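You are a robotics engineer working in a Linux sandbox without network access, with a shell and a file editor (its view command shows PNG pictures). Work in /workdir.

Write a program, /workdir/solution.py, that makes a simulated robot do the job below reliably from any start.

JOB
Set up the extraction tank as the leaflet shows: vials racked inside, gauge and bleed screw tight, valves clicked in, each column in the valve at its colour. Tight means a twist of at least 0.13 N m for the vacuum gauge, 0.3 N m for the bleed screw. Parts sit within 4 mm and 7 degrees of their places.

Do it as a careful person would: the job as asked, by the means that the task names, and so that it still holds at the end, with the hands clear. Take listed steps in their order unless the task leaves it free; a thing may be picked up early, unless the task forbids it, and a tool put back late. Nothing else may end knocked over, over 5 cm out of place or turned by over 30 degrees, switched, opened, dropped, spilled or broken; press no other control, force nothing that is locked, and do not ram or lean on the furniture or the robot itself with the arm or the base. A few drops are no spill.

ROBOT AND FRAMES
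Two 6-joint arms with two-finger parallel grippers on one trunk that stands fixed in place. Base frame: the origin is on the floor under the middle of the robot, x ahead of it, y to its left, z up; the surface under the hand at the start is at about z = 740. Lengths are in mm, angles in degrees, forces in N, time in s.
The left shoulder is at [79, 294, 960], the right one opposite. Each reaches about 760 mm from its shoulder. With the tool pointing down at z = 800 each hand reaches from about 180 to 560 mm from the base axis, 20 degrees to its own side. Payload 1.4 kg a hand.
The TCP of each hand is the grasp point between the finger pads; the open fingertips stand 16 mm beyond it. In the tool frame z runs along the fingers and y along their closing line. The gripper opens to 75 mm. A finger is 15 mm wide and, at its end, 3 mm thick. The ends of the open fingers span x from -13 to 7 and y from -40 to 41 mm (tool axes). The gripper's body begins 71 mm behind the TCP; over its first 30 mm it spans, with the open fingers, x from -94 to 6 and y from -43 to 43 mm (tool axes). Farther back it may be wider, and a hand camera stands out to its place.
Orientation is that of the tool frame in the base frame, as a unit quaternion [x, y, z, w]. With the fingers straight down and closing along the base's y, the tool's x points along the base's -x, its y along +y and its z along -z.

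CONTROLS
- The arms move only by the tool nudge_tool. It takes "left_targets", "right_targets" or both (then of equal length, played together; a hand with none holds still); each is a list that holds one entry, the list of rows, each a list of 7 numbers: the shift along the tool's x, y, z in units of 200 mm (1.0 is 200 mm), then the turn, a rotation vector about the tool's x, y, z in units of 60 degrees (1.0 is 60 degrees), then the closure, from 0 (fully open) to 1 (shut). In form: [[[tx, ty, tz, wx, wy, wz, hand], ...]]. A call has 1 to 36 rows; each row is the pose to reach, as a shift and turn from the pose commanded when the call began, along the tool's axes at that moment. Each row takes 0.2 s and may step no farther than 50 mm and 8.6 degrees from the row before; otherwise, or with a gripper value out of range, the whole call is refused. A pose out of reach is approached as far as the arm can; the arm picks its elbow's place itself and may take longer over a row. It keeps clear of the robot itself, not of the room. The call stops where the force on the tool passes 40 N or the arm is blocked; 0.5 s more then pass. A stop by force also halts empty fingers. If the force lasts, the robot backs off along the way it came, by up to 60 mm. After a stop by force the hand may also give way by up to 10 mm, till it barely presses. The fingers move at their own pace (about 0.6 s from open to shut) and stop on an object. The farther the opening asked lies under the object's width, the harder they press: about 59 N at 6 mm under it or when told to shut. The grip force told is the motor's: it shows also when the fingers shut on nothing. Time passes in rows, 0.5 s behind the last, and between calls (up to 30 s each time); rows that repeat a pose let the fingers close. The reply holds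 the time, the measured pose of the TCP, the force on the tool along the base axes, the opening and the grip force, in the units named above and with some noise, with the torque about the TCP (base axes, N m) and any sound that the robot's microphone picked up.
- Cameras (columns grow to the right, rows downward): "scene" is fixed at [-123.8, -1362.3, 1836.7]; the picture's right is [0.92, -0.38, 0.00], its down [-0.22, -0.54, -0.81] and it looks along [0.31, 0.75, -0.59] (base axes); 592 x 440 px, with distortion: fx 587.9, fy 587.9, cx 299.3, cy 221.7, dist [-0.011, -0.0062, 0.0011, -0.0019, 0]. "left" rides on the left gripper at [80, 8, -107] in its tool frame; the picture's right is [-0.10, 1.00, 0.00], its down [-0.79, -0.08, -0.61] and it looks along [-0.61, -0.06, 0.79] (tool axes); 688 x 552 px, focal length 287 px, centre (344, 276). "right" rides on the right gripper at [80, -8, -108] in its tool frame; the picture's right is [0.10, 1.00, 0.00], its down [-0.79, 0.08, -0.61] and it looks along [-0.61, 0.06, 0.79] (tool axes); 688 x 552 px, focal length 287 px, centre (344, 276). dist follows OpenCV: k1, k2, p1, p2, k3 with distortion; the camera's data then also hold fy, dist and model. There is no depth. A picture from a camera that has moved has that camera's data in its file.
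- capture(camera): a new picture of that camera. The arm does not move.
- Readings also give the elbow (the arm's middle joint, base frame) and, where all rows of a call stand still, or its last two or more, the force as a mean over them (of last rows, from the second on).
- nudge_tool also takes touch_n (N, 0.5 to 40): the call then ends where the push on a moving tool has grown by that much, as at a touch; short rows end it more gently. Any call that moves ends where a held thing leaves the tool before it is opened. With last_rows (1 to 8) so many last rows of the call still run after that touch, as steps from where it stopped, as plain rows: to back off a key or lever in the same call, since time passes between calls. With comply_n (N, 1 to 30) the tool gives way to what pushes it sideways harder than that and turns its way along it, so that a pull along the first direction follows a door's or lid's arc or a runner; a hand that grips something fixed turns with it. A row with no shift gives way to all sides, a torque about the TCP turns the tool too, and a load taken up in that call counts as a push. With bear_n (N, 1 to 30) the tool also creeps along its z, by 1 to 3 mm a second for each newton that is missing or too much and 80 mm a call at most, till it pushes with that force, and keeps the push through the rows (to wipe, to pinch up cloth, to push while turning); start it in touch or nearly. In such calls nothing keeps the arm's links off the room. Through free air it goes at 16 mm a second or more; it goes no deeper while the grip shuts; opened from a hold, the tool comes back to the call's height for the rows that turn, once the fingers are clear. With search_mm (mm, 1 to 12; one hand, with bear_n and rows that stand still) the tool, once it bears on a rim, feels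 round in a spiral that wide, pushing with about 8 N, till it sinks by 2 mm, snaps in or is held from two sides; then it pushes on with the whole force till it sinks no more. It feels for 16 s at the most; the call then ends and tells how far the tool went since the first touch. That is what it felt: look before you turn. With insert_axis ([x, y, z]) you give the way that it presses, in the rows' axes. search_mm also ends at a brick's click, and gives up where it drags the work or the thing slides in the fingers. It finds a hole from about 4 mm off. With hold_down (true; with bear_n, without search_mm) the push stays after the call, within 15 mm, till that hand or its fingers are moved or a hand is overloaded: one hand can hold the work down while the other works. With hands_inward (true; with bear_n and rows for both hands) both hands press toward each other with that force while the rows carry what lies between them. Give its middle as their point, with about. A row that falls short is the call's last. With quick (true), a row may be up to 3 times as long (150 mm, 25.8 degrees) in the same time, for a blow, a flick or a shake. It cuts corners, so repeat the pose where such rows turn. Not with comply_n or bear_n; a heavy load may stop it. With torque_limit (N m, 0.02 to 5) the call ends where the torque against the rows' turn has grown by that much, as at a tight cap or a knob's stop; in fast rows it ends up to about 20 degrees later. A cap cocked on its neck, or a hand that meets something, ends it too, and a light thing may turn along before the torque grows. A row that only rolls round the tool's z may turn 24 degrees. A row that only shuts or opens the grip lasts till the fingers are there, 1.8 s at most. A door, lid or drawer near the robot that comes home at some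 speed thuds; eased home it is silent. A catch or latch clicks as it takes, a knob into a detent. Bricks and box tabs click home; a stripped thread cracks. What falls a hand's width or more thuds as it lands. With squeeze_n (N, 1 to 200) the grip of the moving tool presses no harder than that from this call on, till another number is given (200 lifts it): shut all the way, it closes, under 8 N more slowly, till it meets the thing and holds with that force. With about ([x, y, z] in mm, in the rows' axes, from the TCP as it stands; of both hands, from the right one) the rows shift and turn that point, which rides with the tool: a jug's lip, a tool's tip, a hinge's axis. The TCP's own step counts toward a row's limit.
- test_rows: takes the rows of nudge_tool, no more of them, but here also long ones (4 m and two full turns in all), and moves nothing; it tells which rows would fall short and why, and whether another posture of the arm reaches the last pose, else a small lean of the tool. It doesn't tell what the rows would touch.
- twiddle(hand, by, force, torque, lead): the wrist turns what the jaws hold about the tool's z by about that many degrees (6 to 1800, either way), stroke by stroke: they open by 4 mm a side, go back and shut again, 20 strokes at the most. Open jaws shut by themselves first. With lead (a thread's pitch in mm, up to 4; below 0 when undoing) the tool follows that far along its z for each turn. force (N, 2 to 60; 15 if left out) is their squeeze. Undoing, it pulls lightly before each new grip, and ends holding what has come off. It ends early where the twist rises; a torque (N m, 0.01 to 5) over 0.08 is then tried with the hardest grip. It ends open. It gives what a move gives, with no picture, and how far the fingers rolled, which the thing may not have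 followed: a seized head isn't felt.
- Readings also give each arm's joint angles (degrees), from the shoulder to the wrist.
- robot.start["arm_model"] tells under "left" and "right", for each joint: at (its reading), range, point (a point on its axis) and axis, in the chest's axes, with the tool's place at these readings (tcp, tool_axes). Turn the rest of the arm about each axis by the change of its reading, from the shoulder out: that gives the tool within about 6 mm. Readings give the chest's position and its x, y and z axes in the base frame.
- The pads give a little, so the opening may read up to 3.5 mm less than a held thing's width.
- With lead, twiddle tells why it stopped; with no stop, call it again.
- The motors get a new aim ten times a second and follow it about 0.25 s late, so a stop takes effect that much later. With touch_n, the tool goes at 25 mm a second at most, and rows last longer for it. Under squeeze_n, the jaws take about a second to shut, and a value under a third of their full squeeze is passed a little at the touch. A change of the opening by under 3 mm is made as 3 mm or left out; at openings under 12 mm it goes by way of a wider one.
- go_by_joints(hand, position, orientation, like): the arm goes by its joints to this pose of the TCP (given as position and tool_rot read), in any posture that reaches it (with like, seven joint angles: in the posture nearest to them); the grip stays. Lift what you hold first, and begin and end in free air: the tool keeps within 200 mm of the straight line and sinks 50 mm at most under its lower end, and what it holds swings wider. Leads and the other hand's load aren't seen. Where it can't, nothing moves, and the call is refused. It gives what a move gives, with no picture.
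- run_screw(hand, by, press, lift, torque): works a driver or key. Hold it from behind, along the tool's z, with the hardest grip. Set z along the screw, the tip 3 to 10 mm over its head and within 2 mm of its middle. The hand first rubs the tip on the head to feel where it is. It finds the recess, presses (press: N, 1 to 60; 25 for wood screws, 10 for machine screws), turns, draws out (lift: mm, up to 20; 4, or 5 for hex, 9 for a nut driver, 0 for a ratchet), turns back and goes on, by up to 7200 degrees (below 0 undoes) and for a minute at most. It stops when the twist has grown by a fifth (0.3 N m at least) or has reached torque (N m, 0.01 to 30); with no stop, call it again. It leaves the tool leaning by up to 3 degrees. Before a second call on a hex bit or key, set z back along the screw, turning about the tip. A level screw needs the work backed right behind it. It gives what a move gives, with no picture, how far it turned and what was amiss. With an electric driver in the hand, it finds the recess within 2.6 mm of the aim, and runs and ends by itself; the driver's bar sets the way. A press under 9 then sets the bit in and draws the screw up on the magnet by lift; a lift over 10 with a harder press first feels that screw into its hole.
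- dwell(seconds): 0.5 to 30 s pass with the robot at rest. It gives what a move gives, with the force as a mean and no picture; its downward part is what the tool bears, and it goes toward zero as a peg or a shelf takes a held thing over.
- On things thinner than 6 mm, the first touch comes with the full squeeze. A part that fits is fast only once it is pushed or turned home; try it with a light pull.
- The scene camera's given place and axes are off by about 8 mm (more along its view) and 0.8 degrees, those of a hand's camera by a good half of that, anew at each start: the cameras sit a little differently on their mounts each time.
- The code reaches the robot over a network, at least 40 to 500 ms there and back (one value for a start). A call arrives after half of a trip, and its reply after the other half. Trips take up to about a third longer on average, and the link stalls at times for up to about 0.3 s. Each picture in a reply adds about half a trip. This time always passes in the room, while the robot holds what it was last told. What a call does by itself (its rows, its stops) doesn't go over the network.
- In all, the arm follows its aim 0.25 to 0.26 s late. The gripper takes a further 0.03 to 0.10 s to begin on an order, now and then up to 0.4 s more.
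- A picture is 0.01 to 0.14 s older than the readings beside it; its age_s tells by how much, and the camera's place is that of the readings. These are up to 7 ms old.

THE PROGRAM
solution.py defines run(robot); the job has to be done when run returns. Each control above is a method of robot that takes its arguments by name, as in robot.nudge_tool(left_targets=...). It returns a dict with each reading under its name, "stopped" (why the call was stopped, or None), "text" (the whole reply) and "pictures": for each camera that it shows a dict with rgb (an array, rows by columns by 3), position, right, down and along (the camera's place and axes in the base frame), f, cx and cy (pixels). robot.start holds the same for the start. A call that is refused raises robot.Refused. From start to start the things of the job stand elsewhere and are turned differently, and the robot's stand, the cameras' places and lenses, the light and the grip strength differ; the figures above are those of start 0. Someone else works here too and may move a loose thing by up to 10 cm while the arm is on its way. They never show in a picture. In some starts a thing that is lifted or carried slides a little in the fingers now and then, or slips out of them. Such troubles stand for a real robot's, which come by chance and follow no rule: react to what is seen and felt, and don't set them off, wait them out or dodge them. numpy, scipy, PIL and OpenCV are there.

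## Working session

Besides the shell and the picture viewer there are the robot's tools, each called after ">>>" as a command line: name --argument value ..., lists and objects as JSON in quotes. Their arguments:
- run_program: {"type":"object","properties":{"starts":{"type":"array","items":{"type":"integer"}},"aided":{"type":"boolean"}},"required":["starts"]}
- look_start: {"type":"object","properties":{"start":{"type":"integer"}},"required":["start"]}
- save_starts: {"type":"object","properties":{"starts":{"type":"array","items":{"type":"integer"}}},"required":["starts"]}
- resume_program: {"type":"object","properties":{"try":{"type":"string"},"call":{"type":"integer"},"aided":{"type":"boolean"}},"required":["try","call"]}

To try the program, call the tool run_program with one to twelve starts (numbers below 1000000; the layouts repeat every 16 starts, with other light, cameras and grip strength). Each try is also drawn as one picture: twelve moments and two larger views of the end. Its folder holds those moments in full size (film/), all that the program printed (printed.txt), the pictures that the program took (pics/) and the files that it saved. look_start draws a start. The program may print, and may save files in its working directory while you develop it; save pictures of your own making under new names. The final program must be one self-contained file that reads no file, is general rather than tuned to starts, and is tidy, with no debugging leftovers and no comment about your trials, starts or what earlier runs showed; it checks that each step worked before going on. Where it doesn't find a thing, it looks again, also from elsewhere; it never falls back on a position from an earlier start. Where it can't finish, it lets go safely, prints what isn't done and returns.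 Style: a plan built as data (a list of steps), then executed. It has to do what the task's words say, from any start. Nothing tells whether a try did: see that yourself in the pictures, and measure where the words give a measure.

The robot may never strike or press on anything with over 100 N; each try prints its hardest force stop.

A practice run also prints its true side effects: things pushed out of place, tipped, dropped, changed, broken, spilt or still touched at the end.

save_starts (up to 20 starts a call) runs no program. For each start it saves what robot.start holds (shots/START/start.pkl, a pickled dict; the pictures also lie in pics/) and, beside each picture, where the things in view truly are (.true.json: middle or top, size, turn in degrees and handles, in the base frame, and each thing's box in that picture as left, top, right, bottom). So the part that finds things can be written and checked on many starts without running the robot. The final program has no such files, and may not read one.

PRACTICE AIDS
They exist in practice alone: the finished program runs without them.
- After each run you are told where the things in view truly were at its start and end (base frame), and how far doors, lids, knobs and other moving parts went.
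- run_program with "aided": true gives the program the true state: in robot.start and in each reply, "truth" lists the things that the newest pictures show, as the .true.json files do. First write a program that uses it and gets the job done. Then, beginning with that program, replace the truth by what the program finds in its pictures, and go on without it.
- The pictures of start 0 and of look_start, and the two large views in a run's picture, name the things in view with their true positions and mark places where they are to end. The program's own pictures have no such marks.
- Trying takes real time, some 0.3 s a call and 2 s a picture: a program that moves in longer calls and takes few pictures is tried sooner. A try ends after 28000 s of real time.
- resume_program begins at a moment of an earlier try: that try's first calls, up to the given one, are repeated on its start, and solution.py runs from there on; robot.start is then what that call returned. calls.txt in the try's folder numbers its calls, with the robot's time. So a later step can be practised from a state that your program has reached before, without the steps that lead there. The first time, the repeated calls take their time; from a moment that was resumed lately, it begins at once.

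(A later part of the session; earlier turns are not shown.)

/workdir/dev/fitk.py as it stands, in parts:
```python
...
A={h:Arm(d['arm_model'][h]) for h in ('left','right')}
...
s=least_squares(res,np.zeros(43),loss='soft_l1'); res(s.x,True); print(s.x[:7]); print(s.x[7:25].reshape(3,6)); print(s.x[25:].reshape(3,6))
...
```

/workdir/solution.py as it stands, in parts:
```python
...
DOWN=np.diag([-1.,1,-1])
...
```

View /workdir/v/a.png

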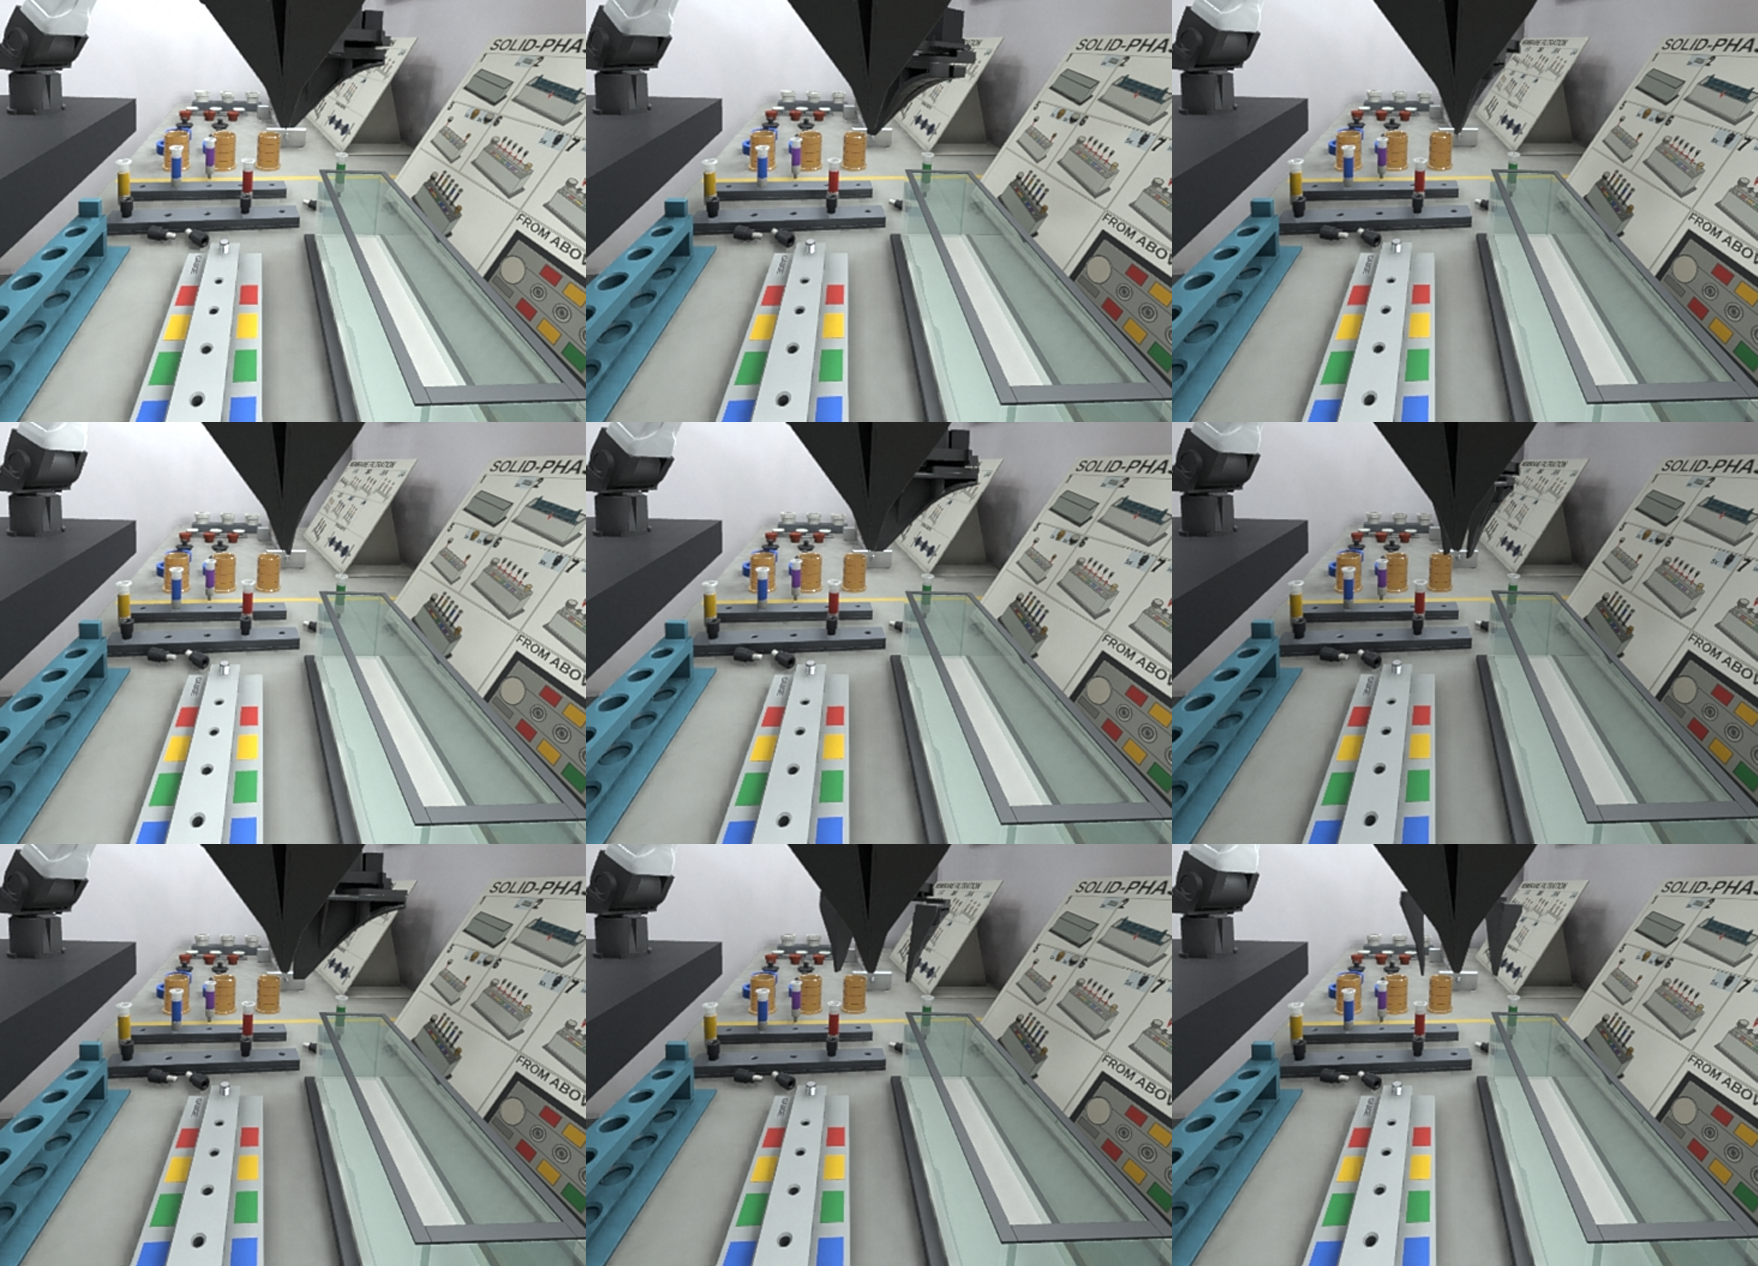

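```bash
cd /workdir
mkdir -p src; cat > src/a_motion.py <<'EOF'
import numpy as np
import cv2
from scipy.spatial.transform import Rotation

UP = np.array([0.0, 0.0, 1.0])
BENCH = 740.0
JOINTS = [0, 1, 3, 4, 5, 6]
SPRINGS = np.array([80.0, 80.0, 80.0, 10.0, 10.0, 10.0])     # N m per radian
DEAD_BAND = np.radians([0.3, 0.8, 0.55, 0.5, 0.2, 0.45])     # first guess, refined while moving
LINK_MASSES = [1.5, 1.0, 0.45, 0.4, 0.7]
FULL_OPENING = 75.0


class Trouble(Exception):
    """A step did not work as it should."""


# ---------------------------------------------------------------- geometry

def unit(v):
    v = np.asarray(v, float)
    return v / np.maximum(np.linalg.norm(v, axis=-1, keepdims=True), 1e-12)


def norm(v):
    return float(np.linalg.norm(v))


def turn(v):
    return cv2.Rodrigues(np.asarray(v, float))[0]


def turn_of(R):
    return Rotation.from_matrix(R).as_rotvec()


def frame(p=(0, 0, 0), R=np.eye(3)):
    T = np.eye(4)
    T[:3, :3], T[:3, 3] = R, p
    return T


def inverse(T):
    return frame(-T[:3, :3].T @ T[:3, 3], T[:3, :3].T)


def apply(T, points):
    return np.asarray(points, float) @ T[:3, :3].T + T[:3, 3]


def shifted(T, d):
    return frame(T[:3, 3] + d, T[:3, :3])


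def blend(A, B, s):
    return frame(A[:3, 3] + s * (B[:3, 3] - A[:3, 3]),
                 turn(s * turn_of(B[:3, :3] @ A[:3, :3].T)) @ A[:3, :3])


def gap(A, B):
    """Distance in mm and angle in degrees between two frames."""
    return norm(A[:3, 3] - B[:3, 3]), np.degrees(norm(turn_of(A[:3, :3] @ B[:3, :3].T)))


def spin(degrees):
    return turn([0, 0, np.radians(degrees)])


def heading(v):
    return float(np.degrees(np.arctan2(v[1], v[0])))


def wrap(degrees, period=360.0):
    return (degrees + period / 2) % period - period / 2


def tool(p, yaw=0.0, pitch=0.0):
    """Tool frame that faces along yaw; pitch 0 points down, 90 points level. The pads stay upright."""
    return frame(p, spin(yaw) @ turn([0, -np.radians(pitch), 0]) @ np.diag([-1.0, 1.0, -1.0]))


# ---------------------------------------------------------------- arms

class Chain:
    """Kinematics of one arm."""

    def __init__(self, model, chest):
        self.at = np.radians(np.array(model["at"])[JOINTS])
        self.low, self.high = np.radians(np.array(model["range"])[JOINTS]).T
        self.points = np.array(model["point"])[JOINTS] + chest
        self.axes = unit(np.array(model["axis"])[JOINTS])
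        axes = Rotation.from_matrix(np.array(model["tool_axes"]).T).as_matrix()
        self.home = frame(np.array(model["tcp"]) + chest, axes)

    def forward(self, q):
        """The tool frame, and a point on and the direction of each joint's axis."""
        R, t = np.eye(3), np.zeros(3)
        points, axes = np.empty((6, 3)), np.empty((6, 3))
        for j in range(6):
            points[j], axes[j] = R @ self.points[j] + t, R @ self.axes[j]
            R = R @ turn(self.axes[j] * (q[j] - self.at[j]))
            t = points[j] - R @ self.points[j]
        return frame(t, R) @ self.home, points, axes

    def jacobian(self, q):
        T, points, axes = self.forward(q)
        return np.vstack([np.cross(axes, T[:3, 3] - points).T, axes.T])

    def solve(self, T, q, margin=0.0):
        """Joint angles for a tool frame, starting from q; None if it is out of reach."""
        low, high = self.low + margin, self.high - margin
        before = np.inf
        for count in range(40):
            now, points, axes = self.forward(q)
            error = np.r_[T[:3, 3] - now[:3, 3], 200 * cv2.Rodrigues(T[:3, :3] @ now[:3, :3].T)[0][:, 0]]
            size = norm(error)
            if size < 0.02:
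                return q
            if count > 8 and size > 0.97 * before:
                return None
            before = size
            J = np.vstack([np.cross(axes, now[:3, 3] - points).T, 200 * axes.T])
            step = np.linalg.solve(J.T @ J + (1 + size) * np.eye(6), J.T @ error)
            q = np.clip(q + step * min(1.0, 0.6 / np.abs(step).max()), low, high)
        return None

    def guess(self, T):
        """A posture with the elbow up, from which to solve for a tool frame."""
        wrist = apply(T, [-44, 0, -170]) - self.points[0]
        side = self.axes[0, 2]
        bearing = heading(wrist)
        roll = wrap(heading(T[:3, 1]) - 90 - bearing)
        return np.radians([side * bearing, 35, 75, 45, 90, -side * np.clip(roll, -110, 110)])

    def weight_torques(self, q):
        T, points, axes = self.forward(q)
        centres = np.array([(points[1] + points[2]) / 2, (points[2] + points[3]) / 2,
                            (points[3] + points[4]) / 2, points[4], points[5] + 30 * T[:3, 2]])
        moments = np.array(LINK_MASSES)[:, None] * centres
        torques = np.zeros(6)
        for j in range(1, 6):
            lever = moments[j - 1:].sum(0) - sum(LINK_MASSES[j - 1:]) * points[j]
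            torques[j] = -9.81e-3 * (lever[1] * axes[j, 0] - lever[0] * axes[j, 1])
        return torques


class Drive:
    """Moves one arm by joint paths and makes up for its soft, sticky joints."""

    def __init__(self, name, start):
        self.name = name
        self.chain = Chain(start["arm_model"][name], np.array([0.0, 0.0, round(start["chest position"][2])]))
        self.closure = 1 - start[name + "_opening"] / FULL_OPENING
        self.read(start)
        self.lag = np.stack([np.zeros(6), DEAD_BAND], 1)          # per joint: bias and half dead band
        self.lag_cov = np.array([np.diag([0.01 ** 2, (0.4 * w) ** 2]) for w in DEAD_BAND])
        self.anchor()

    def read(self, reply):
        name = self.name
        self.told = frame(reply[name + "_position"], Rotation.from_quat(reply[name + "_tool_rot"]).as_matrix())
        rough = np.radians(np.array(reply[name + "_joint angles"])[JOINTS])
        T = self.chain.forward(rough)[0]
        J = self.chain.jacobian(rough) * np.array([10, 10, 10, 1e3, 1e3, 1e3])[:, None]
        error = np.r_[10 * (self.told[:3, 3] - T[:3, 3]), 1e3 * turn_of(self.told[:3, :3] @ T[:3, :3].T)]
        self.q = rough + np.linalg.solve(J.T @ J + 1e6 * np.eye(6), J.T @ error)
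        self.opening = reply[name + "_opening"]
        self.grip_force = reply[name + "_grip_force"]
        self.force = np.array(reply[name + "_contact_force"])
        self.torque = np.array(reply[name + "_ft_torque"])

    def anchor(self):
        """Takes the command to be where the arm is, after a call that moved it by itself."""
        self.aim = self.q.copy()
        self.way = np.zeros(6)
        self.lag[:, 0] = 0
        self.unsettle(0.015)

    def unsettle(self, radians):
        self.lag_cov[:, 0, 0] += radians ** 2

    def aims(self, path, wrench=None):
        """Commanded joint angles that make the arm follow a path while it pushes with a wrench."""
        out, way, mark = [], self.way.copy(), self.q.copy()
        for k, q in enumerate(path):
            moving = np.abs(q - mark) > np.radians(0.04)
            way[moving] = np.sign(q - mark)[moving]
            mark[moving] = q[moving]
            aim = q + self.lag[:, 0] + self.lag[:, 1] * way
            if wrench is not None:
                aim = aim + self.chain.jacobian(q).T @ (wrench[k] * [1e-3, 1e-3, 1e-3, 1, 1, 1]) / SPRINGS
            out.append(np.clip(aim, self.chain.low + 0.004, self.chain.high - 0.004))
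        return out, way

    def learn(self, before):
        """Updates the friction model from where a move through free air has ended."""
        travel = np.abs(self.q - before).max()
        for j in range(6):
            P = self.lag_cov[j] + np.diag([(0.0012 + 0.012 * min(travel, 1.0)) ** 2, 0.0003 ** 2])
            h = np.array([1.0, self.way[j]])
            gain = P @ h / (h @ P @ h + 0.0006 ** 2)
            self.lag[j] += gain * (self.aim[j] - self.q[j] - h @ self.lag[j])
            self.lag[j, 1] = np.clip(self.lag[j, 1], 0.2 * DEAD_BAND[j], 2.5 * DEAD_BAND[j])
            self.lag_cov[j] = P - np.outer(gain, h @ P)

    def row(self, origin, aim):
        T = origin @ self.chain.forward(aim)[0]
        return [float(v) for v in np.r_[T[:3, 3] / 200, np.degrees(turn_of(T[:3, :3])) / 60, self.closure]]


class Body:
    """Both arms, and the calls that move them."""

    def __init__(self, robot):
        self.robot = robot
        self.drives = {name: Drive(name, robot.start) for name in ("left", "right")}
        self.heard = ""

    def take(self, reply):
        for drive in self.drives.values():
            drive.read(reply)
        self.heard = reply["text"]
        return reply

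    def send(self, aims, **options):
        """Plays commanded joint paths of equal length; says whether they ran to their end."""
        drives = [self.drives[name] for name in aims]
        rows = {drive.name: [] for drive in drives}
        last = {drive.name: drive.aim for drive in drives}
        for k in range(len(aims[drives[0].name])):
            steps = [gap(d.chain.forward(last[d.name])[0], d.chain.forward(aims[d.name][k])[0]) for d in drives]
            parts = int(max(max(mm / 44, degrees / 7.6) for mm, degrees in steps)) + 1
            for name in rows:
                rows[name] += [last[name] + (aims[name][k] - last[name]) * (i + 1) / parts for i in range(parts)]
                last[name] = aims[name][k]
        heard = ""
        for first in range(0, len(rows[drives[0].name]), 36):
            targets = {}
            for drive in drives:
                origin = inverse(drive.chain.forward(drive.aim)[0])
                batch = rows[drive.name][first:first + 36]
                targets[drive.name + "_targets"] = [[drive.row(origin, aim) for aim in batch]]
                drive.aim = batch[-1]
            reply = self.take(self.robot.nudge_tool(**targets, **options))
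            self.heard = heard = heard + reply["text"]
            if reply["stopped"] or "reach" in reply["text"]:
                for drive in drives:
                    drive.anchor()
                return False
        return True

    def follow(self, paths, wrenches=None, free=True, **options):
        """Moves along joint paths (one per arm, one entry per row)."""
        count = max(len(path) for path in paths.values())
        aims, before = {}, {}
        for name, path in paths.items():
            drive = self.drives[name]
            before[name] = drive.q
            aims[name], drive.way = drive.aims(path, (wrenches or {}).get(name))
            aims[name] += [aims[name][-1]] * (count - len(path))
        done = self.send(aims, **options)
        if done and free:
            for name in paths:
                self.drives[name].learn(before[name])
        return done
EOF
cat > dev/exp_head.py <<'EOF'

import pickle, time
np.set_printoptions(precision=2,suppress=True,linewidth=170)
LOG=open('log.txt','w'); PICS=[]
def say(*a): print(*a,file=LOG,flush=True)
def which(robot):
    S={0:-123.8,1:343.5,2:180.3,3:-171.7,4:141.2,5:171.1,6:-85.6,7:166.2,8:221.7,9:230.7,10:51.,11:19.2,12:-40.2,13:57.6,14:71.9,15:260.1}
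    return min(S,key=lambda k:abs(S[k]-robot.start['pictures']['scene']['position'][0]))
class X:
    def __init__(s,robot): s.b=Body(robot); s.robot=robot; s.last=robot.start; t=s.b.take
    def path(s,n,T,step=30,line=False):
        d=s.b.drives[n]; A=d.chain.forward(d.q)[0]; mm,dg=gap(A,T); k=int(max(mm/step,dg/7))+1
        if line:
            out=[];q=d.q
            for i in range(k):
                q=d.chain.solve(blend(A,T,(i+1)/k),q); out.append(q)
            return out
        q=d.chain.solve(T,d.chain.guess(T))
        if q is None: raise Trouble('unreachable %s %s'%(n,T[:3,3]))
        return [d.q+(q-d.q)*(i+1)/k for i in range(k)]
    def go(s,tag='',step=30,line=True,free=True,wrench=None,**T):
        P={n:s.path(n,t,step,line) for n,t in T.items()}
        W={n:[np.array(wrench,float)]*len(P[n]) for n in T} if wrench is not None else None
        ok=s.b.follow(P,W,free)
        for n,t in T.items():
            d=s.b.drives[n]; say(tag,n[0],t[:3,3].round(),'err',d.told[:3,3]-t[:3,3],np.degrees(d.q-P[n][-1]),'F',d.force,'' if ok else s.b.heard)
    def grip(s,rows=3,opts={},**w):
        for n,v in w.items(): s.b.drives[n].closure=1-v/75
        s.b.send({n:[s.b.drives[n].aim]*rows for n in w},**opts)
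        say('grip',{n:(s.b.drives[n].opening,s.b.drives[n].grip_force) for n in w})
    def snap(s,n,tag=''):
        r=s.robot.capture(camera=n); d=s.b.drives[n]
        PICS.append(dict(tag=tag,hand=n,pic=r['pictures'][n],q=d.q.copy(),opening=d.opening,truth=r.get('truth'),qs={k:v.q.copy() for k,v in s.b.drives.items()},way=d.way.copy()))
    def save(s): pickle.dump(dict(start=s.robot.start,pics=PICS),open('pics.pkl','wb'))
EOF
cat src/a_motion.py dev/exp_head.py > solution.py; cat >> solution.py <<'EOF'
def run(robot):
    x=X(robot); k=which(robot); D=x.b.drives
    try:
        if k==13:
            x.grip(left=40,right=40)
            x.go(left=tool([491,-31,900],0,35),right=tool([473,-283,900],0,35))
            x.go(left=tool([491,-31,824],0,35),right=tool([473,-283,824],0,35),step=10)
            x.grip(left=0,right=0); x.snap('left'); x.snap('right')
            P={n:D[n].told.copy() for n in D}
            for i in range(1,7):
                x.go('drag',wrench=[-10,0,0,0,0,0],free=False,step=5,**{n:shifted(P[n],[-11*i,0,0]) for n in D})
            x.snap('left'); x.snap('right')
            x.go(free=False,**{n:D[n].told for n in D}); x.grip(left=40,right=40)
            x.go(**{n:shifted(D[n].told,[0,0,70]) for n in D})
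        if k==3:
            x.grip(right=0,left=20)
            x.go(right=tool([330,-10,950],105,50),left=tool([440,110,900],0,0),line=False)
            for yaw,g in ((-17,20),(-60,20),(30,20),(73,20),(73,75),(73,0)):
                x.grip(left=g)
                x.go(left=tool([450,80,900],yaw,0),line=False); x.snap('right')
        if k==0:
            x.grip(left=0,right=0)
            rng=np.random.default_rng(0)
            for i in range(5):
                T={'left':tool([380,150,900]+rng.uniform(-1,1,3)*[80,80,30],rng.uniform(-50,30),rng.uniform(0,40)),'right':tool([380,-300,900]+rng.uniform(-1,1,3)*[80,80,30],rng.uniform(-30,50),rng.uniform(0,40))}
                x.go('far',**T); x.go('fix',**T); x.go('fix',**T)
                T={n:shifted(t,np.r_[rng.uniform(-3,3,2),0]) for n,t in T.items()}
                x.go('small',**T); x.go('fix',**T)
                T={n:shifted(t,[0,0,-20]) for n,t in T.items()}
                x.go('down',step=5,**T)
        if k==6:
            x.grip(left=0,right=0)
            for l,r in (((300,24,800,-20,0),(440,-350,850,0,20)),((290,24,790,0,35),(430,-440,790,0,35)),((350,210,800,20,0),(470,-440,800,0,0)),((520,200,850,0,30),(330,-320,850,0,0)),((420,100,830,20,30),(330,-370,830,60,40))):
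                x.go(left=tool([l[0],l[1],880],*l[3:]),right=tool([r[0],r[1],880],*r[3:]))
                x.go(left=tool(l[:3],*l[3:]),right=tool(r[:3],*r[3:])); x.snap('left'); x.snap('right')
                x.go(**{n:shifted(D[n].told,[0,0,890-D[n].told[2,3]]) for n in D})
    finally: x.save()
EOF
```

```text
(no output)
```

>>> run_program --starts '[0,3,6,13]'

```text
start 0: the program ran to its end; ended at 36 s after 31 calls; force stops 0; side effects: none; picture: runs/005_start0/film.png
truly, at the start (base frame, mm): vacuum tank middle [592.0, -125.0, 788.0], turned -94.0 degrees; vial rack middle [350.0, -142.0, 775.0], turned -93.0 degrees; tank lid middle [470.0, -125.0, 758.0], turned -93.0 degrees; collection vial middle [338.0, -340.0, 778.0], turned -90.0 degrees; extraction column middle [411.0, 189.0, 775.0], turned -176.0 degrees; collection vial middle [386.0, -340.0, 778.0], turned -90.0 degrees; extraction column middle [299.0, 201.0, 775.0], turned 143.0 degrees; collection vial middle [434.0, -340.0, 778.0], turned -90.0 degrees; extraction column middle [609.0, 93.0, 775.0], turned -32.0 degrees; collection vial middle [482.0, -339.0, 778.0], turned -90.0 degrees; extraction column middle [407.0, 228.0, 775.0], turned 77.0 degrees; collection vial middle [530.0, -339.0, 778.0], turned -90.0 degrees; extraction column middle [392.0, 139.0, 781.0], turned -89.0 degrees; vacuum gauge middle [487.0, -488.0, 756.0], turned -168.0 degrees; bleed screw middle [508.0, -401.0, 753.0], turned 106.0 degrees; flow valve middle [279.0, -4.0, 747.0], turned 172.0 degrees
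truly, at the end (base frame, mm): vacuum tank middle [592.0, -125.0, 788.0], turned -94.0 degrees; vial rack middle [350.0, -142.0, 775.0], turned -93.0 degrees; tank lid middle [470.0, -125.0, 758.0], turned -93.0 degrees; collection vial middle [338.0, -340.0, 778.0], turned -90.0 degrees; extraction column middle [411.0, 189.0, 775.0], turned -176.0 degrees; collection vial middle [386.0, -340.0, 778.0], turned -90.0 degrees; extraction column middle [299.0, 201.0, 775.0], turned 143.0 degrees; collection vial middle [434.0, -340.0, 778.0], turned -90.0 degrees; extraction column middle [609.0, 93.0, 775.0], turned -32.0 degrees; collection vial middle [482.0, -339.0, 778.0], turned -90.0 degrees; extraction column middle [407.0, 228.0, 775.0], turned 77.0 degrees; collection vial middle [530.0, -339.0, 778.0], turned -90.0 degrees; extraction column middle [392.0, 139.0, 781.0], turned -89.0 degrees; vacuum gauge middle [487.0, -488.0, 756.0], turned -168.0 degrees; bleed screw middle [508.0, -401.0, 753.0], turned 106.0 degrees; flow valve middle [279.0, -4.0, 747.0], turned 172.0 degrees

start 3: the program ran to its end; ended at 26 s after 20 calls; force stops 0; side effects: none; picture: runs/005_start3/film.png
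truly, at the start (base frame, mm): vacuum tank middle [468.0, -20.0, 788.0], turned -96.0 degrees; vial rack middle [195.0, 7.0, 775.0], turned 85.0 degrees; tank lid middle [329.0, -40.0, 758.0], turned -95.0 degrees; collection vial middle [219.0, -212.0, 778.0], turned -90.0 degrees; extraction column middle [367.0, 216.0, 775.0], turned 127.0 degrees; collection vial middle [267.0, -212.0, 778.0], turned -90.0 degrees; extraction column middle [203.0, 214.0, 775.0], turned -82.0 degrees; collection vial middle [315.0, -212.0, 778.0], turned -90.0 degrees; extraction column middle [513.0, 242.0, 775.0], turned -102.0 degrees; collection vial middle [363.0, -212.0, 778.0], turned -90.0 degrees; extraction column middle [263.0, 258.0, 781.0], turned -91.0 degrees; collection vial middle [411.0, -212.0, 778.0], turned -90.0 degrees; extraction column middle [308.0, 322.0, 775.0], turned 23.0 degrees; vacuum gauge middle [330.0, -280.0, 756.0], turned 176.0 degrees; bleed screw middle [499.0, -201.0, 753.0], turned -47.0 degrees; flow valve middle [219.0, 170.0, 762.0], turned -90.0 degrees
truly, at the end (base frame, mm): vacuum tank middle [468.0, -20.0, 788.0], turned -96.0 degrees; vial rack middle [195.0, 7.0, 775.0], turned 85.0 degrees; tank lid middle [329.0, -40.0, 758.0], turned -95.0 degrees; collection vial middle [219.0, -212.0, 778.0], turned -90.0 degrees; extraction column middle [367.0, 216.0, 775.0], turned 127.0 degrees; collection vial middle [267.0, -212.0, 778.0], turned -90.0 degrees; extraction column middle [203.0, 214.0, 775.0], turned -82.0 degrees; collection vial middle [315.0, -212.0, 778.0], turned -90.0 degrees; extraction column middle [513.0, 242.0, 775.0], turned -102.0 degrees; collection vial middle [363.0, -212.0, 778.0], turned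 -90.0 degrees; extraction column middle [263.0, 258.0, 781.0], turned -91.0 degrees; collection vial middle [411.0, -212.0, 778.0], turned -90.0 degrees; extraction column middle [308.0, 322.0, 775.0], turned 23.0 degrees; vacuum gauge middle [330.0, -280.0, 756.0], turned 176.0 degrees; bleed screw middle [499.0, -201.0, 753.0], turned -47.0 degrees; flow valve middle [219.0, 170.0, 762.0], turned -90.0 degrees

start 6: the program ran to its end; ended at 33 s after 26 calls; force stops 0; side effects: none; picture: runs/005_start6/film.png
truly, at the start (base frame, mm): vacuum tank middle [587.0, -130.0, 788.0], turned -96.0 degrees; vial rack middle [329.0, -152.0, 775.0], turned -86.0 degrees; tank lid middle [433.0, -144.0, 758.0], turned -95.0 degrees; collection vial middle [319.0, -312.0, 778.0], turned -90.0 degrees; extraction column middle [563.0, 183.0, 775.0], turned 27.0 degrees; collection vial middle [367.0, -312.0, 778.0], turned -90.0 degrees; extraction column middle [319.0, 142.0, 781.0], turned -90.0 degrees; collection vial middle [415.0, -312.0, 778.0], turned -90.0 degrees; extraction column middle [588.0, 234.0, 775.0], turned 41.0 degrees; collection vial middle [463.0, -312.0, 778.0], turned -90.0 degrees; extraction column middle [352.0, 192.0, 748.0], turned 18.0 degrees; collection vial middle [511.0, -312.0, 778.0], turned -90.0 degrees; extraction column middle [415.0, 142.0, 781.0], turned -90.0 degrees; vacuum gauge middle [470.0, -481.0, 756.0], turned -48.0 degrees; bleed screw middle [482.0, -401.0, 753.0], turned 59.0 degrees; flow valve middle [300.0, 24.0, 747.0], turned 85.0 degrees
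truly, at the end (base frame, mm): vacuum tank middle [587.0, -130.0, 788.0], turned -96.0 degrees; vial rack middle [329.0, -152.0, 775.0], turned -86.0 degrees; tank lid middle [433.0, -144.0, 758.0], turned -95.0 degrees; collection vial middle [319.0, -312.0, 778.0], turned -90.0 degrees; extraction column middle [563.0, 183.0, 775.0], turned 27.0 degrees; collection vial middle [367.0, -312.0, 778.0], turned -90.0 degrees; extraction column middle [319.0, 142.0, 781.0], turned -90.0 degrees; collection vial middle [415.0, -312.0, 778.0], turned -90.0 degrees; extraction column middle [588.0, 234.0, 775.0], turned 41.0 degrees; collection vial middle [463.0, -312.0, 778.0], turned -90.0 degrees; extraction column middle [352.0, 192.0, 748.0], turned 18.0 degrees; collection vial middle [511.0, -312.0, 778.0], turned -90.0 degrees; extraction column middle [415.0, 142.0, 781.0], turned -90.0 degrees; vacuum gauge middle [470.0, -481.0, 756.0], turned -48.0 degrees; bleed screw middle [482.0, -401.0, 753.0], turned 59.0 degrees; flow valve middle [300.0, 24.0, 747.0], turned 85.0 degrees

start 13: the program ran to its end; ended at 20 s after 17 calls; force stops 0; side effects: none; picture: runs/005_start13/film.png
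truly, at the start (base frame, mm): vacuum tank middle [482.0, -157.0, 788.0], turned -94.0 degrees; vial rack middle [221.0, -184.0, 775.0], turned -84.0 degrees; tank lid middle [322.0, -158.0, 758.0], turned -90.0 degrees; collection vial middle [256.0, -363.0, 778.0], turned -89.0 degrees; extraction column middle [363.0, 92.0, 781.0], turned -90.0 degrees; collection vial middle [304.0, -362.0, 778.0], turned -89.0 degrees; extraction column middle [196.0, 138.0, 775.0], turned -106.0 degrees; collection vial middle [352.0, -361.0, 778.0], turned -89.0 degrees; extraction column middle [477.0, 99.0, 775.0], turned 122.0 degrees; collection vial middle [400.0, -360.0, 778.0], turned -89.0 degrees; extraction column middle [297.0, 157.0, 775.0], turned -11.0 degrees; collection vial middle [448.0, -359.0, 778.0], turned -89.0 degrees; extraction column middle [426.0, 178.0, 775.0], turned -169.0 degrees; vacuum gauge middle [282.0, -487.0, 756.0], turned 175.0 degrees; bleed screw middle [493.0, -453.0, 753.0], turned -94.0 degrees; flow valve middle [231.0, 51.0, 747.0], turned -173.0 degrees
truly, at the end (base frame, mm): vacuum tank middle [414.0, -159.0, 788.0], turned -93.0 degrees; vial rack middle [221.0, -184.0, 775.0], turned -84.0 degrees; tank lid middle [321.0, -158.0, 758.0], turned -91.0 degrees; collection vial middle [256.0, -363.0, 778.0], turned -89.0 degrees; extraction column middle [363.0, 92.0, 781.0], turned -90.0 degrees; collection vial middle [304.0, -362.0, 778.0], turned -89.0 degrees; extraction column middle [196.0, 138.0, 775.0], turned -106.0 degrees; collection vial middle [352.0, -361.0, 778.0], turned -89.0 degrees; extraction column middle [477.0, 99.0, 775.0], turned 122.0 degrees; collection vial middle [400.0, -360.0, 778.0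], turned -89.0 degrees; extraction column middle [297.0, 157.0, 775.0], turned -11.0 degrees; collection vial middle [448.0, -359.0, 778.0], turned -89.0 degrees; extraction column middle [426.0, 178.0, 775.0], turned -169.0 degrees; vacuum gauge middle [282.0, -487.0, 756.0], turned 175.0 degrees; bleed screw middle [493.0, -453.0, 753.0], turned -94.0 degrees; flow valve middle [231.0, 51.0, 747.0], turned -173.0 degrees
```

```bash
cd /workdir; cut -c1-110 runs/005_start0/log.txt | grep -v ' l \[' | sed 's/\[[0-9. -]*\] err//; s/F .*//'; cut -c1-150 runs/005_start13/log.txt
```

```text
grip {'left': (0.0, 45.0), 'right': (0.0, 44.2)}
far r  [-0.04 -1.36  0.53] [ 0.16 -0.05 -0.14  0.23  0.86  0.04] 
fix r  [-0.84 -0.56 -1.97] [-0.29  0.24  0.06  0.08 -0.53 -0.24] 
fix r  [0.56 2.44 1.43] [ 0.21 -0.15  0.   -0.18 -0.22  0.45] 
small r  [-0.99  1.34  0.63] [ 0.12 -0.21  0.06  0.2  -0.18 -0.03] 
fix r  [ 1.51 -0.36 -0.07] [-0.06  0.21 -0.14 -0.24 -0.04 -0.03] 
down r  [-2.49  1.14 -1.97] [ 0.21  0.04  0.2   0.34  0.08 -0.05] 
far r  [ 4.87 -1.23  2.64] [ 0.26 -0.01 -0.45 -0.62  0.49  0.5 ] 
fix r  [-1.93 -0.73 -0.16] [-0.43 -0.17  0.22  0.14 -0.38 -0.03] 
fix r  [-1.43  0.57 -2.46] [-0.06  0.35  0.14  0.09 -0.21 -0.34] 
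small r  [-1.81  0.58 -1.26] [ 0.01  0.07  0.15  0.23 -0.06 -0.25] 
fix r  [-0.71  0.98 -0.46] [ 0.02  0.03  0.04  0.18 -0.23 -0.16] 
down r  [ 0.39 -0.42  0.64] [-0.1  -0.08 -0.05 -0.01 -0.1  -0.04] 
far r  [-1.64 -0.36 -0.91] [-0.24 -0.08  0.23  0.1  -0.44 -0.25] 
fix r  [ 1.06  0.54 -0.01] [ 0.15  0.01  0.15 -0.5   0.12 -0.03] 
fix r  [ 1.26 -0.16  1.19] [-0.08  0.   -0.2  -0.03 -0.01  0.42] 
small r  [-0.67  0.41 -0.61] [ 0.14  0.1  -0.06  0.21  0.17  0.04] 
fix r  [ 0.03 -0.29  0.79] [-0.06 -0.22  0.12 -0.11  0.    0.09] 
down r  [-0.17  0.31  0.49] [ 0.11 -0.19  0.14 -0.1   0.07 -0.17] 
far r  [ 0.99  0.26 -0.06] [ 0.01 -0.16  0.22 -0.47 -0.07  0.22] 
fix r  [ 0.69 -0.34 -0.26] [ 0.03  0.53 -0.62  0.51  0.1  -0.13] 
fix r  [-1.21  0.76 -1.26] [ 0.06 -0.07  0.39 -0.16 -0.03  0.12] 
small r  [0.07 0.86 0.14] [ 0.16  0.1  -0.16  0.2   0.04  0.02] 
fix r  [-0.03  0.06  0.04] [ 0.03  0.07 -0.1   0.12  0.04  0.03] 
down r  [ 0.27 -1.64  3.24] [-0.26 -0.3  -0.36  0.4  -0.02 -0.05] 
far r  [ 0.14  0.78 -0.32] [ 0.13  0.07  0.01 -0.01 -0.11 -0.23] 
fix r  [-0.36 -0.72 -0.02] [-0.01 -0.19  0.21 -0.21  0.32  0.16] 
fix r  [-1.06 -0.52 -1.92] [-0.14  0.21  0.2  -0.1   0.06  0.06] 
small r  [-0.75 -0.45 -1.02] [-0.09  0.15  0.07  0.01  0.06  0.03] 
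fix r  [-0.25  0.25  0.58] [ 0.02 -0.28  0.13 -0.03 -0.02  0.06] 
down r  [0.75 0.15 0.68] [ 0.13 -0.03 -0.11 -0.    0.11  0.03] 
grip {'left': (40.1, 0.0), 'right': (40.1, 0.0)}
 l [491. -31. 900.] err [-1.   0.4  1.2] [-0.13 -0.35  0.26  0.03 -0.64 -0.32] F [-1.2  1.4  0.1] 
 r [ 473. -283.  900.] err [-0.9 -2.4 -0.8] [-0.17  0.38 -0.63  1.05  0.32 -0.26] F [-0.8  0.3  0.1] 
 l [491. -31. 824.] err [-1.8 -1.5  0.9] [ 0.25  0.04 -0.38  0.65  0.1   0.4 ] F [ 0.3 -0.8  2.4] 
 r [ 473. -283.  824.] err [ 0.6  3.1 -0.1] [ 0.33  0.01  0.16 -0.47 -0.07  0.57] F [0.1 0.3 1.2] 
grip {'left': (7.8, 53.8), 'right': (7.1, 53.7)}
drag l [478. -40. 824.] err [-10.3  -5.2  -0.8] [ 0.52 -0.47  0.51  0.83 -2.04  0.22] F [6.3 1.2 2.4] 
drag r [ 463. -283.  823.] err [-4.8 -1.6 -1.6] [-0.1  -0.54  1.14 -0.39  0.51  1.01] F [8.6 0.8 1.6] 
drag l [467. -40. 824.] err [-11.   -5.3  -0.6] [ 0.45 -0.77  1.01  0.41 -2.44  0.47] F [10.  -2.4  3.2] 
drag r [ 452. -283.  823.] err [-3.9 -1.7 -1.7] [-0.2  -0.33  0.86 -0.27  0.17  0.47] F [ 7.8 -1.2  0.5] 
drag l [456. -40. 824.] err [-12.1  -5.5  -1.1] [ 0.48 -0.78  1.05  0.47 -2.73  0.48] F [5.1 1.8 3.6] 
drag r [ 441. -283.  823.] err [-4.  -2.1 -1.6] [-0.32 -0.45  1.09 -0.58 -0.    0.33] F [ 9.1 -0.1  0.1] 
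drag l [445. -40. 824.] err [-10.1  -6.5  -1.1] [ 0.38 -0.42  0.46  0.45 -2.89  0.14] F [4.9 1.5 4.1] 
drag r [ 430. -283.  823.] err [-2.7 -3.  -1.7] [-0.35 -0.23  0.87 -0.68  0.32  0.5 ] F [11.4 -1.6  0.7] 
drag l [434. -40. 824.] err [-11.6  -7.   -1.3] [ 0.52 -0.49  0.58  0.47 -2.98  0.3 ] F [3.9 1.6 3.1] 
drag r [ 419. -283.  823.] err [-4.4 -3.4 -1.9] [-0.45 -0.47  1.16 -0.6   0.26  0.53] F [10.4 -2.4  0.7] 
drag l [423. -40. 824.] err [-12.2  -6.8  -1.5] [ 0.54 -0.57  0.77  0.34 -3.05  0.48] F [5.8 3.5 2.2] 
drag r [ 408. -283.  823.] err [-3.4 -2.9 -2. ] [-0.45 -0.22  0.81 -0.41  0.07  0.28] F [ 7.1 -1.8  1.2] 
 l [411. -47. 822.] err [4.5 1.  2.6] [-0.29 -0.22  0.06 -0.58  0.54  0.07] F [ 2.2 -0.2  0.5] 
 r [ 404. -286.  821.] err [3.4 0.4 1.8] [ 0.03 -0.05  0.07 -0.99  0.04  0.14] F [ 3.3  0.7 -1.8] 
grip {'left': (40.1, 0.1), 'right': (40.1, 0.0)}
 l [415. -46. 894.] err [ 1.7 -1.  -1.7] [-0.04  0.44 -0.28 -0.29  0.06 -0.1 ] F [0.  1.7 0.6] 
 r [ 408. -285.  893.] err [-0.7  0.1  1.9] [ 0.07 -0.55  0.2   0.03  0.02 -0.28] F [ 0.9 -1.7 -0.1] 
```

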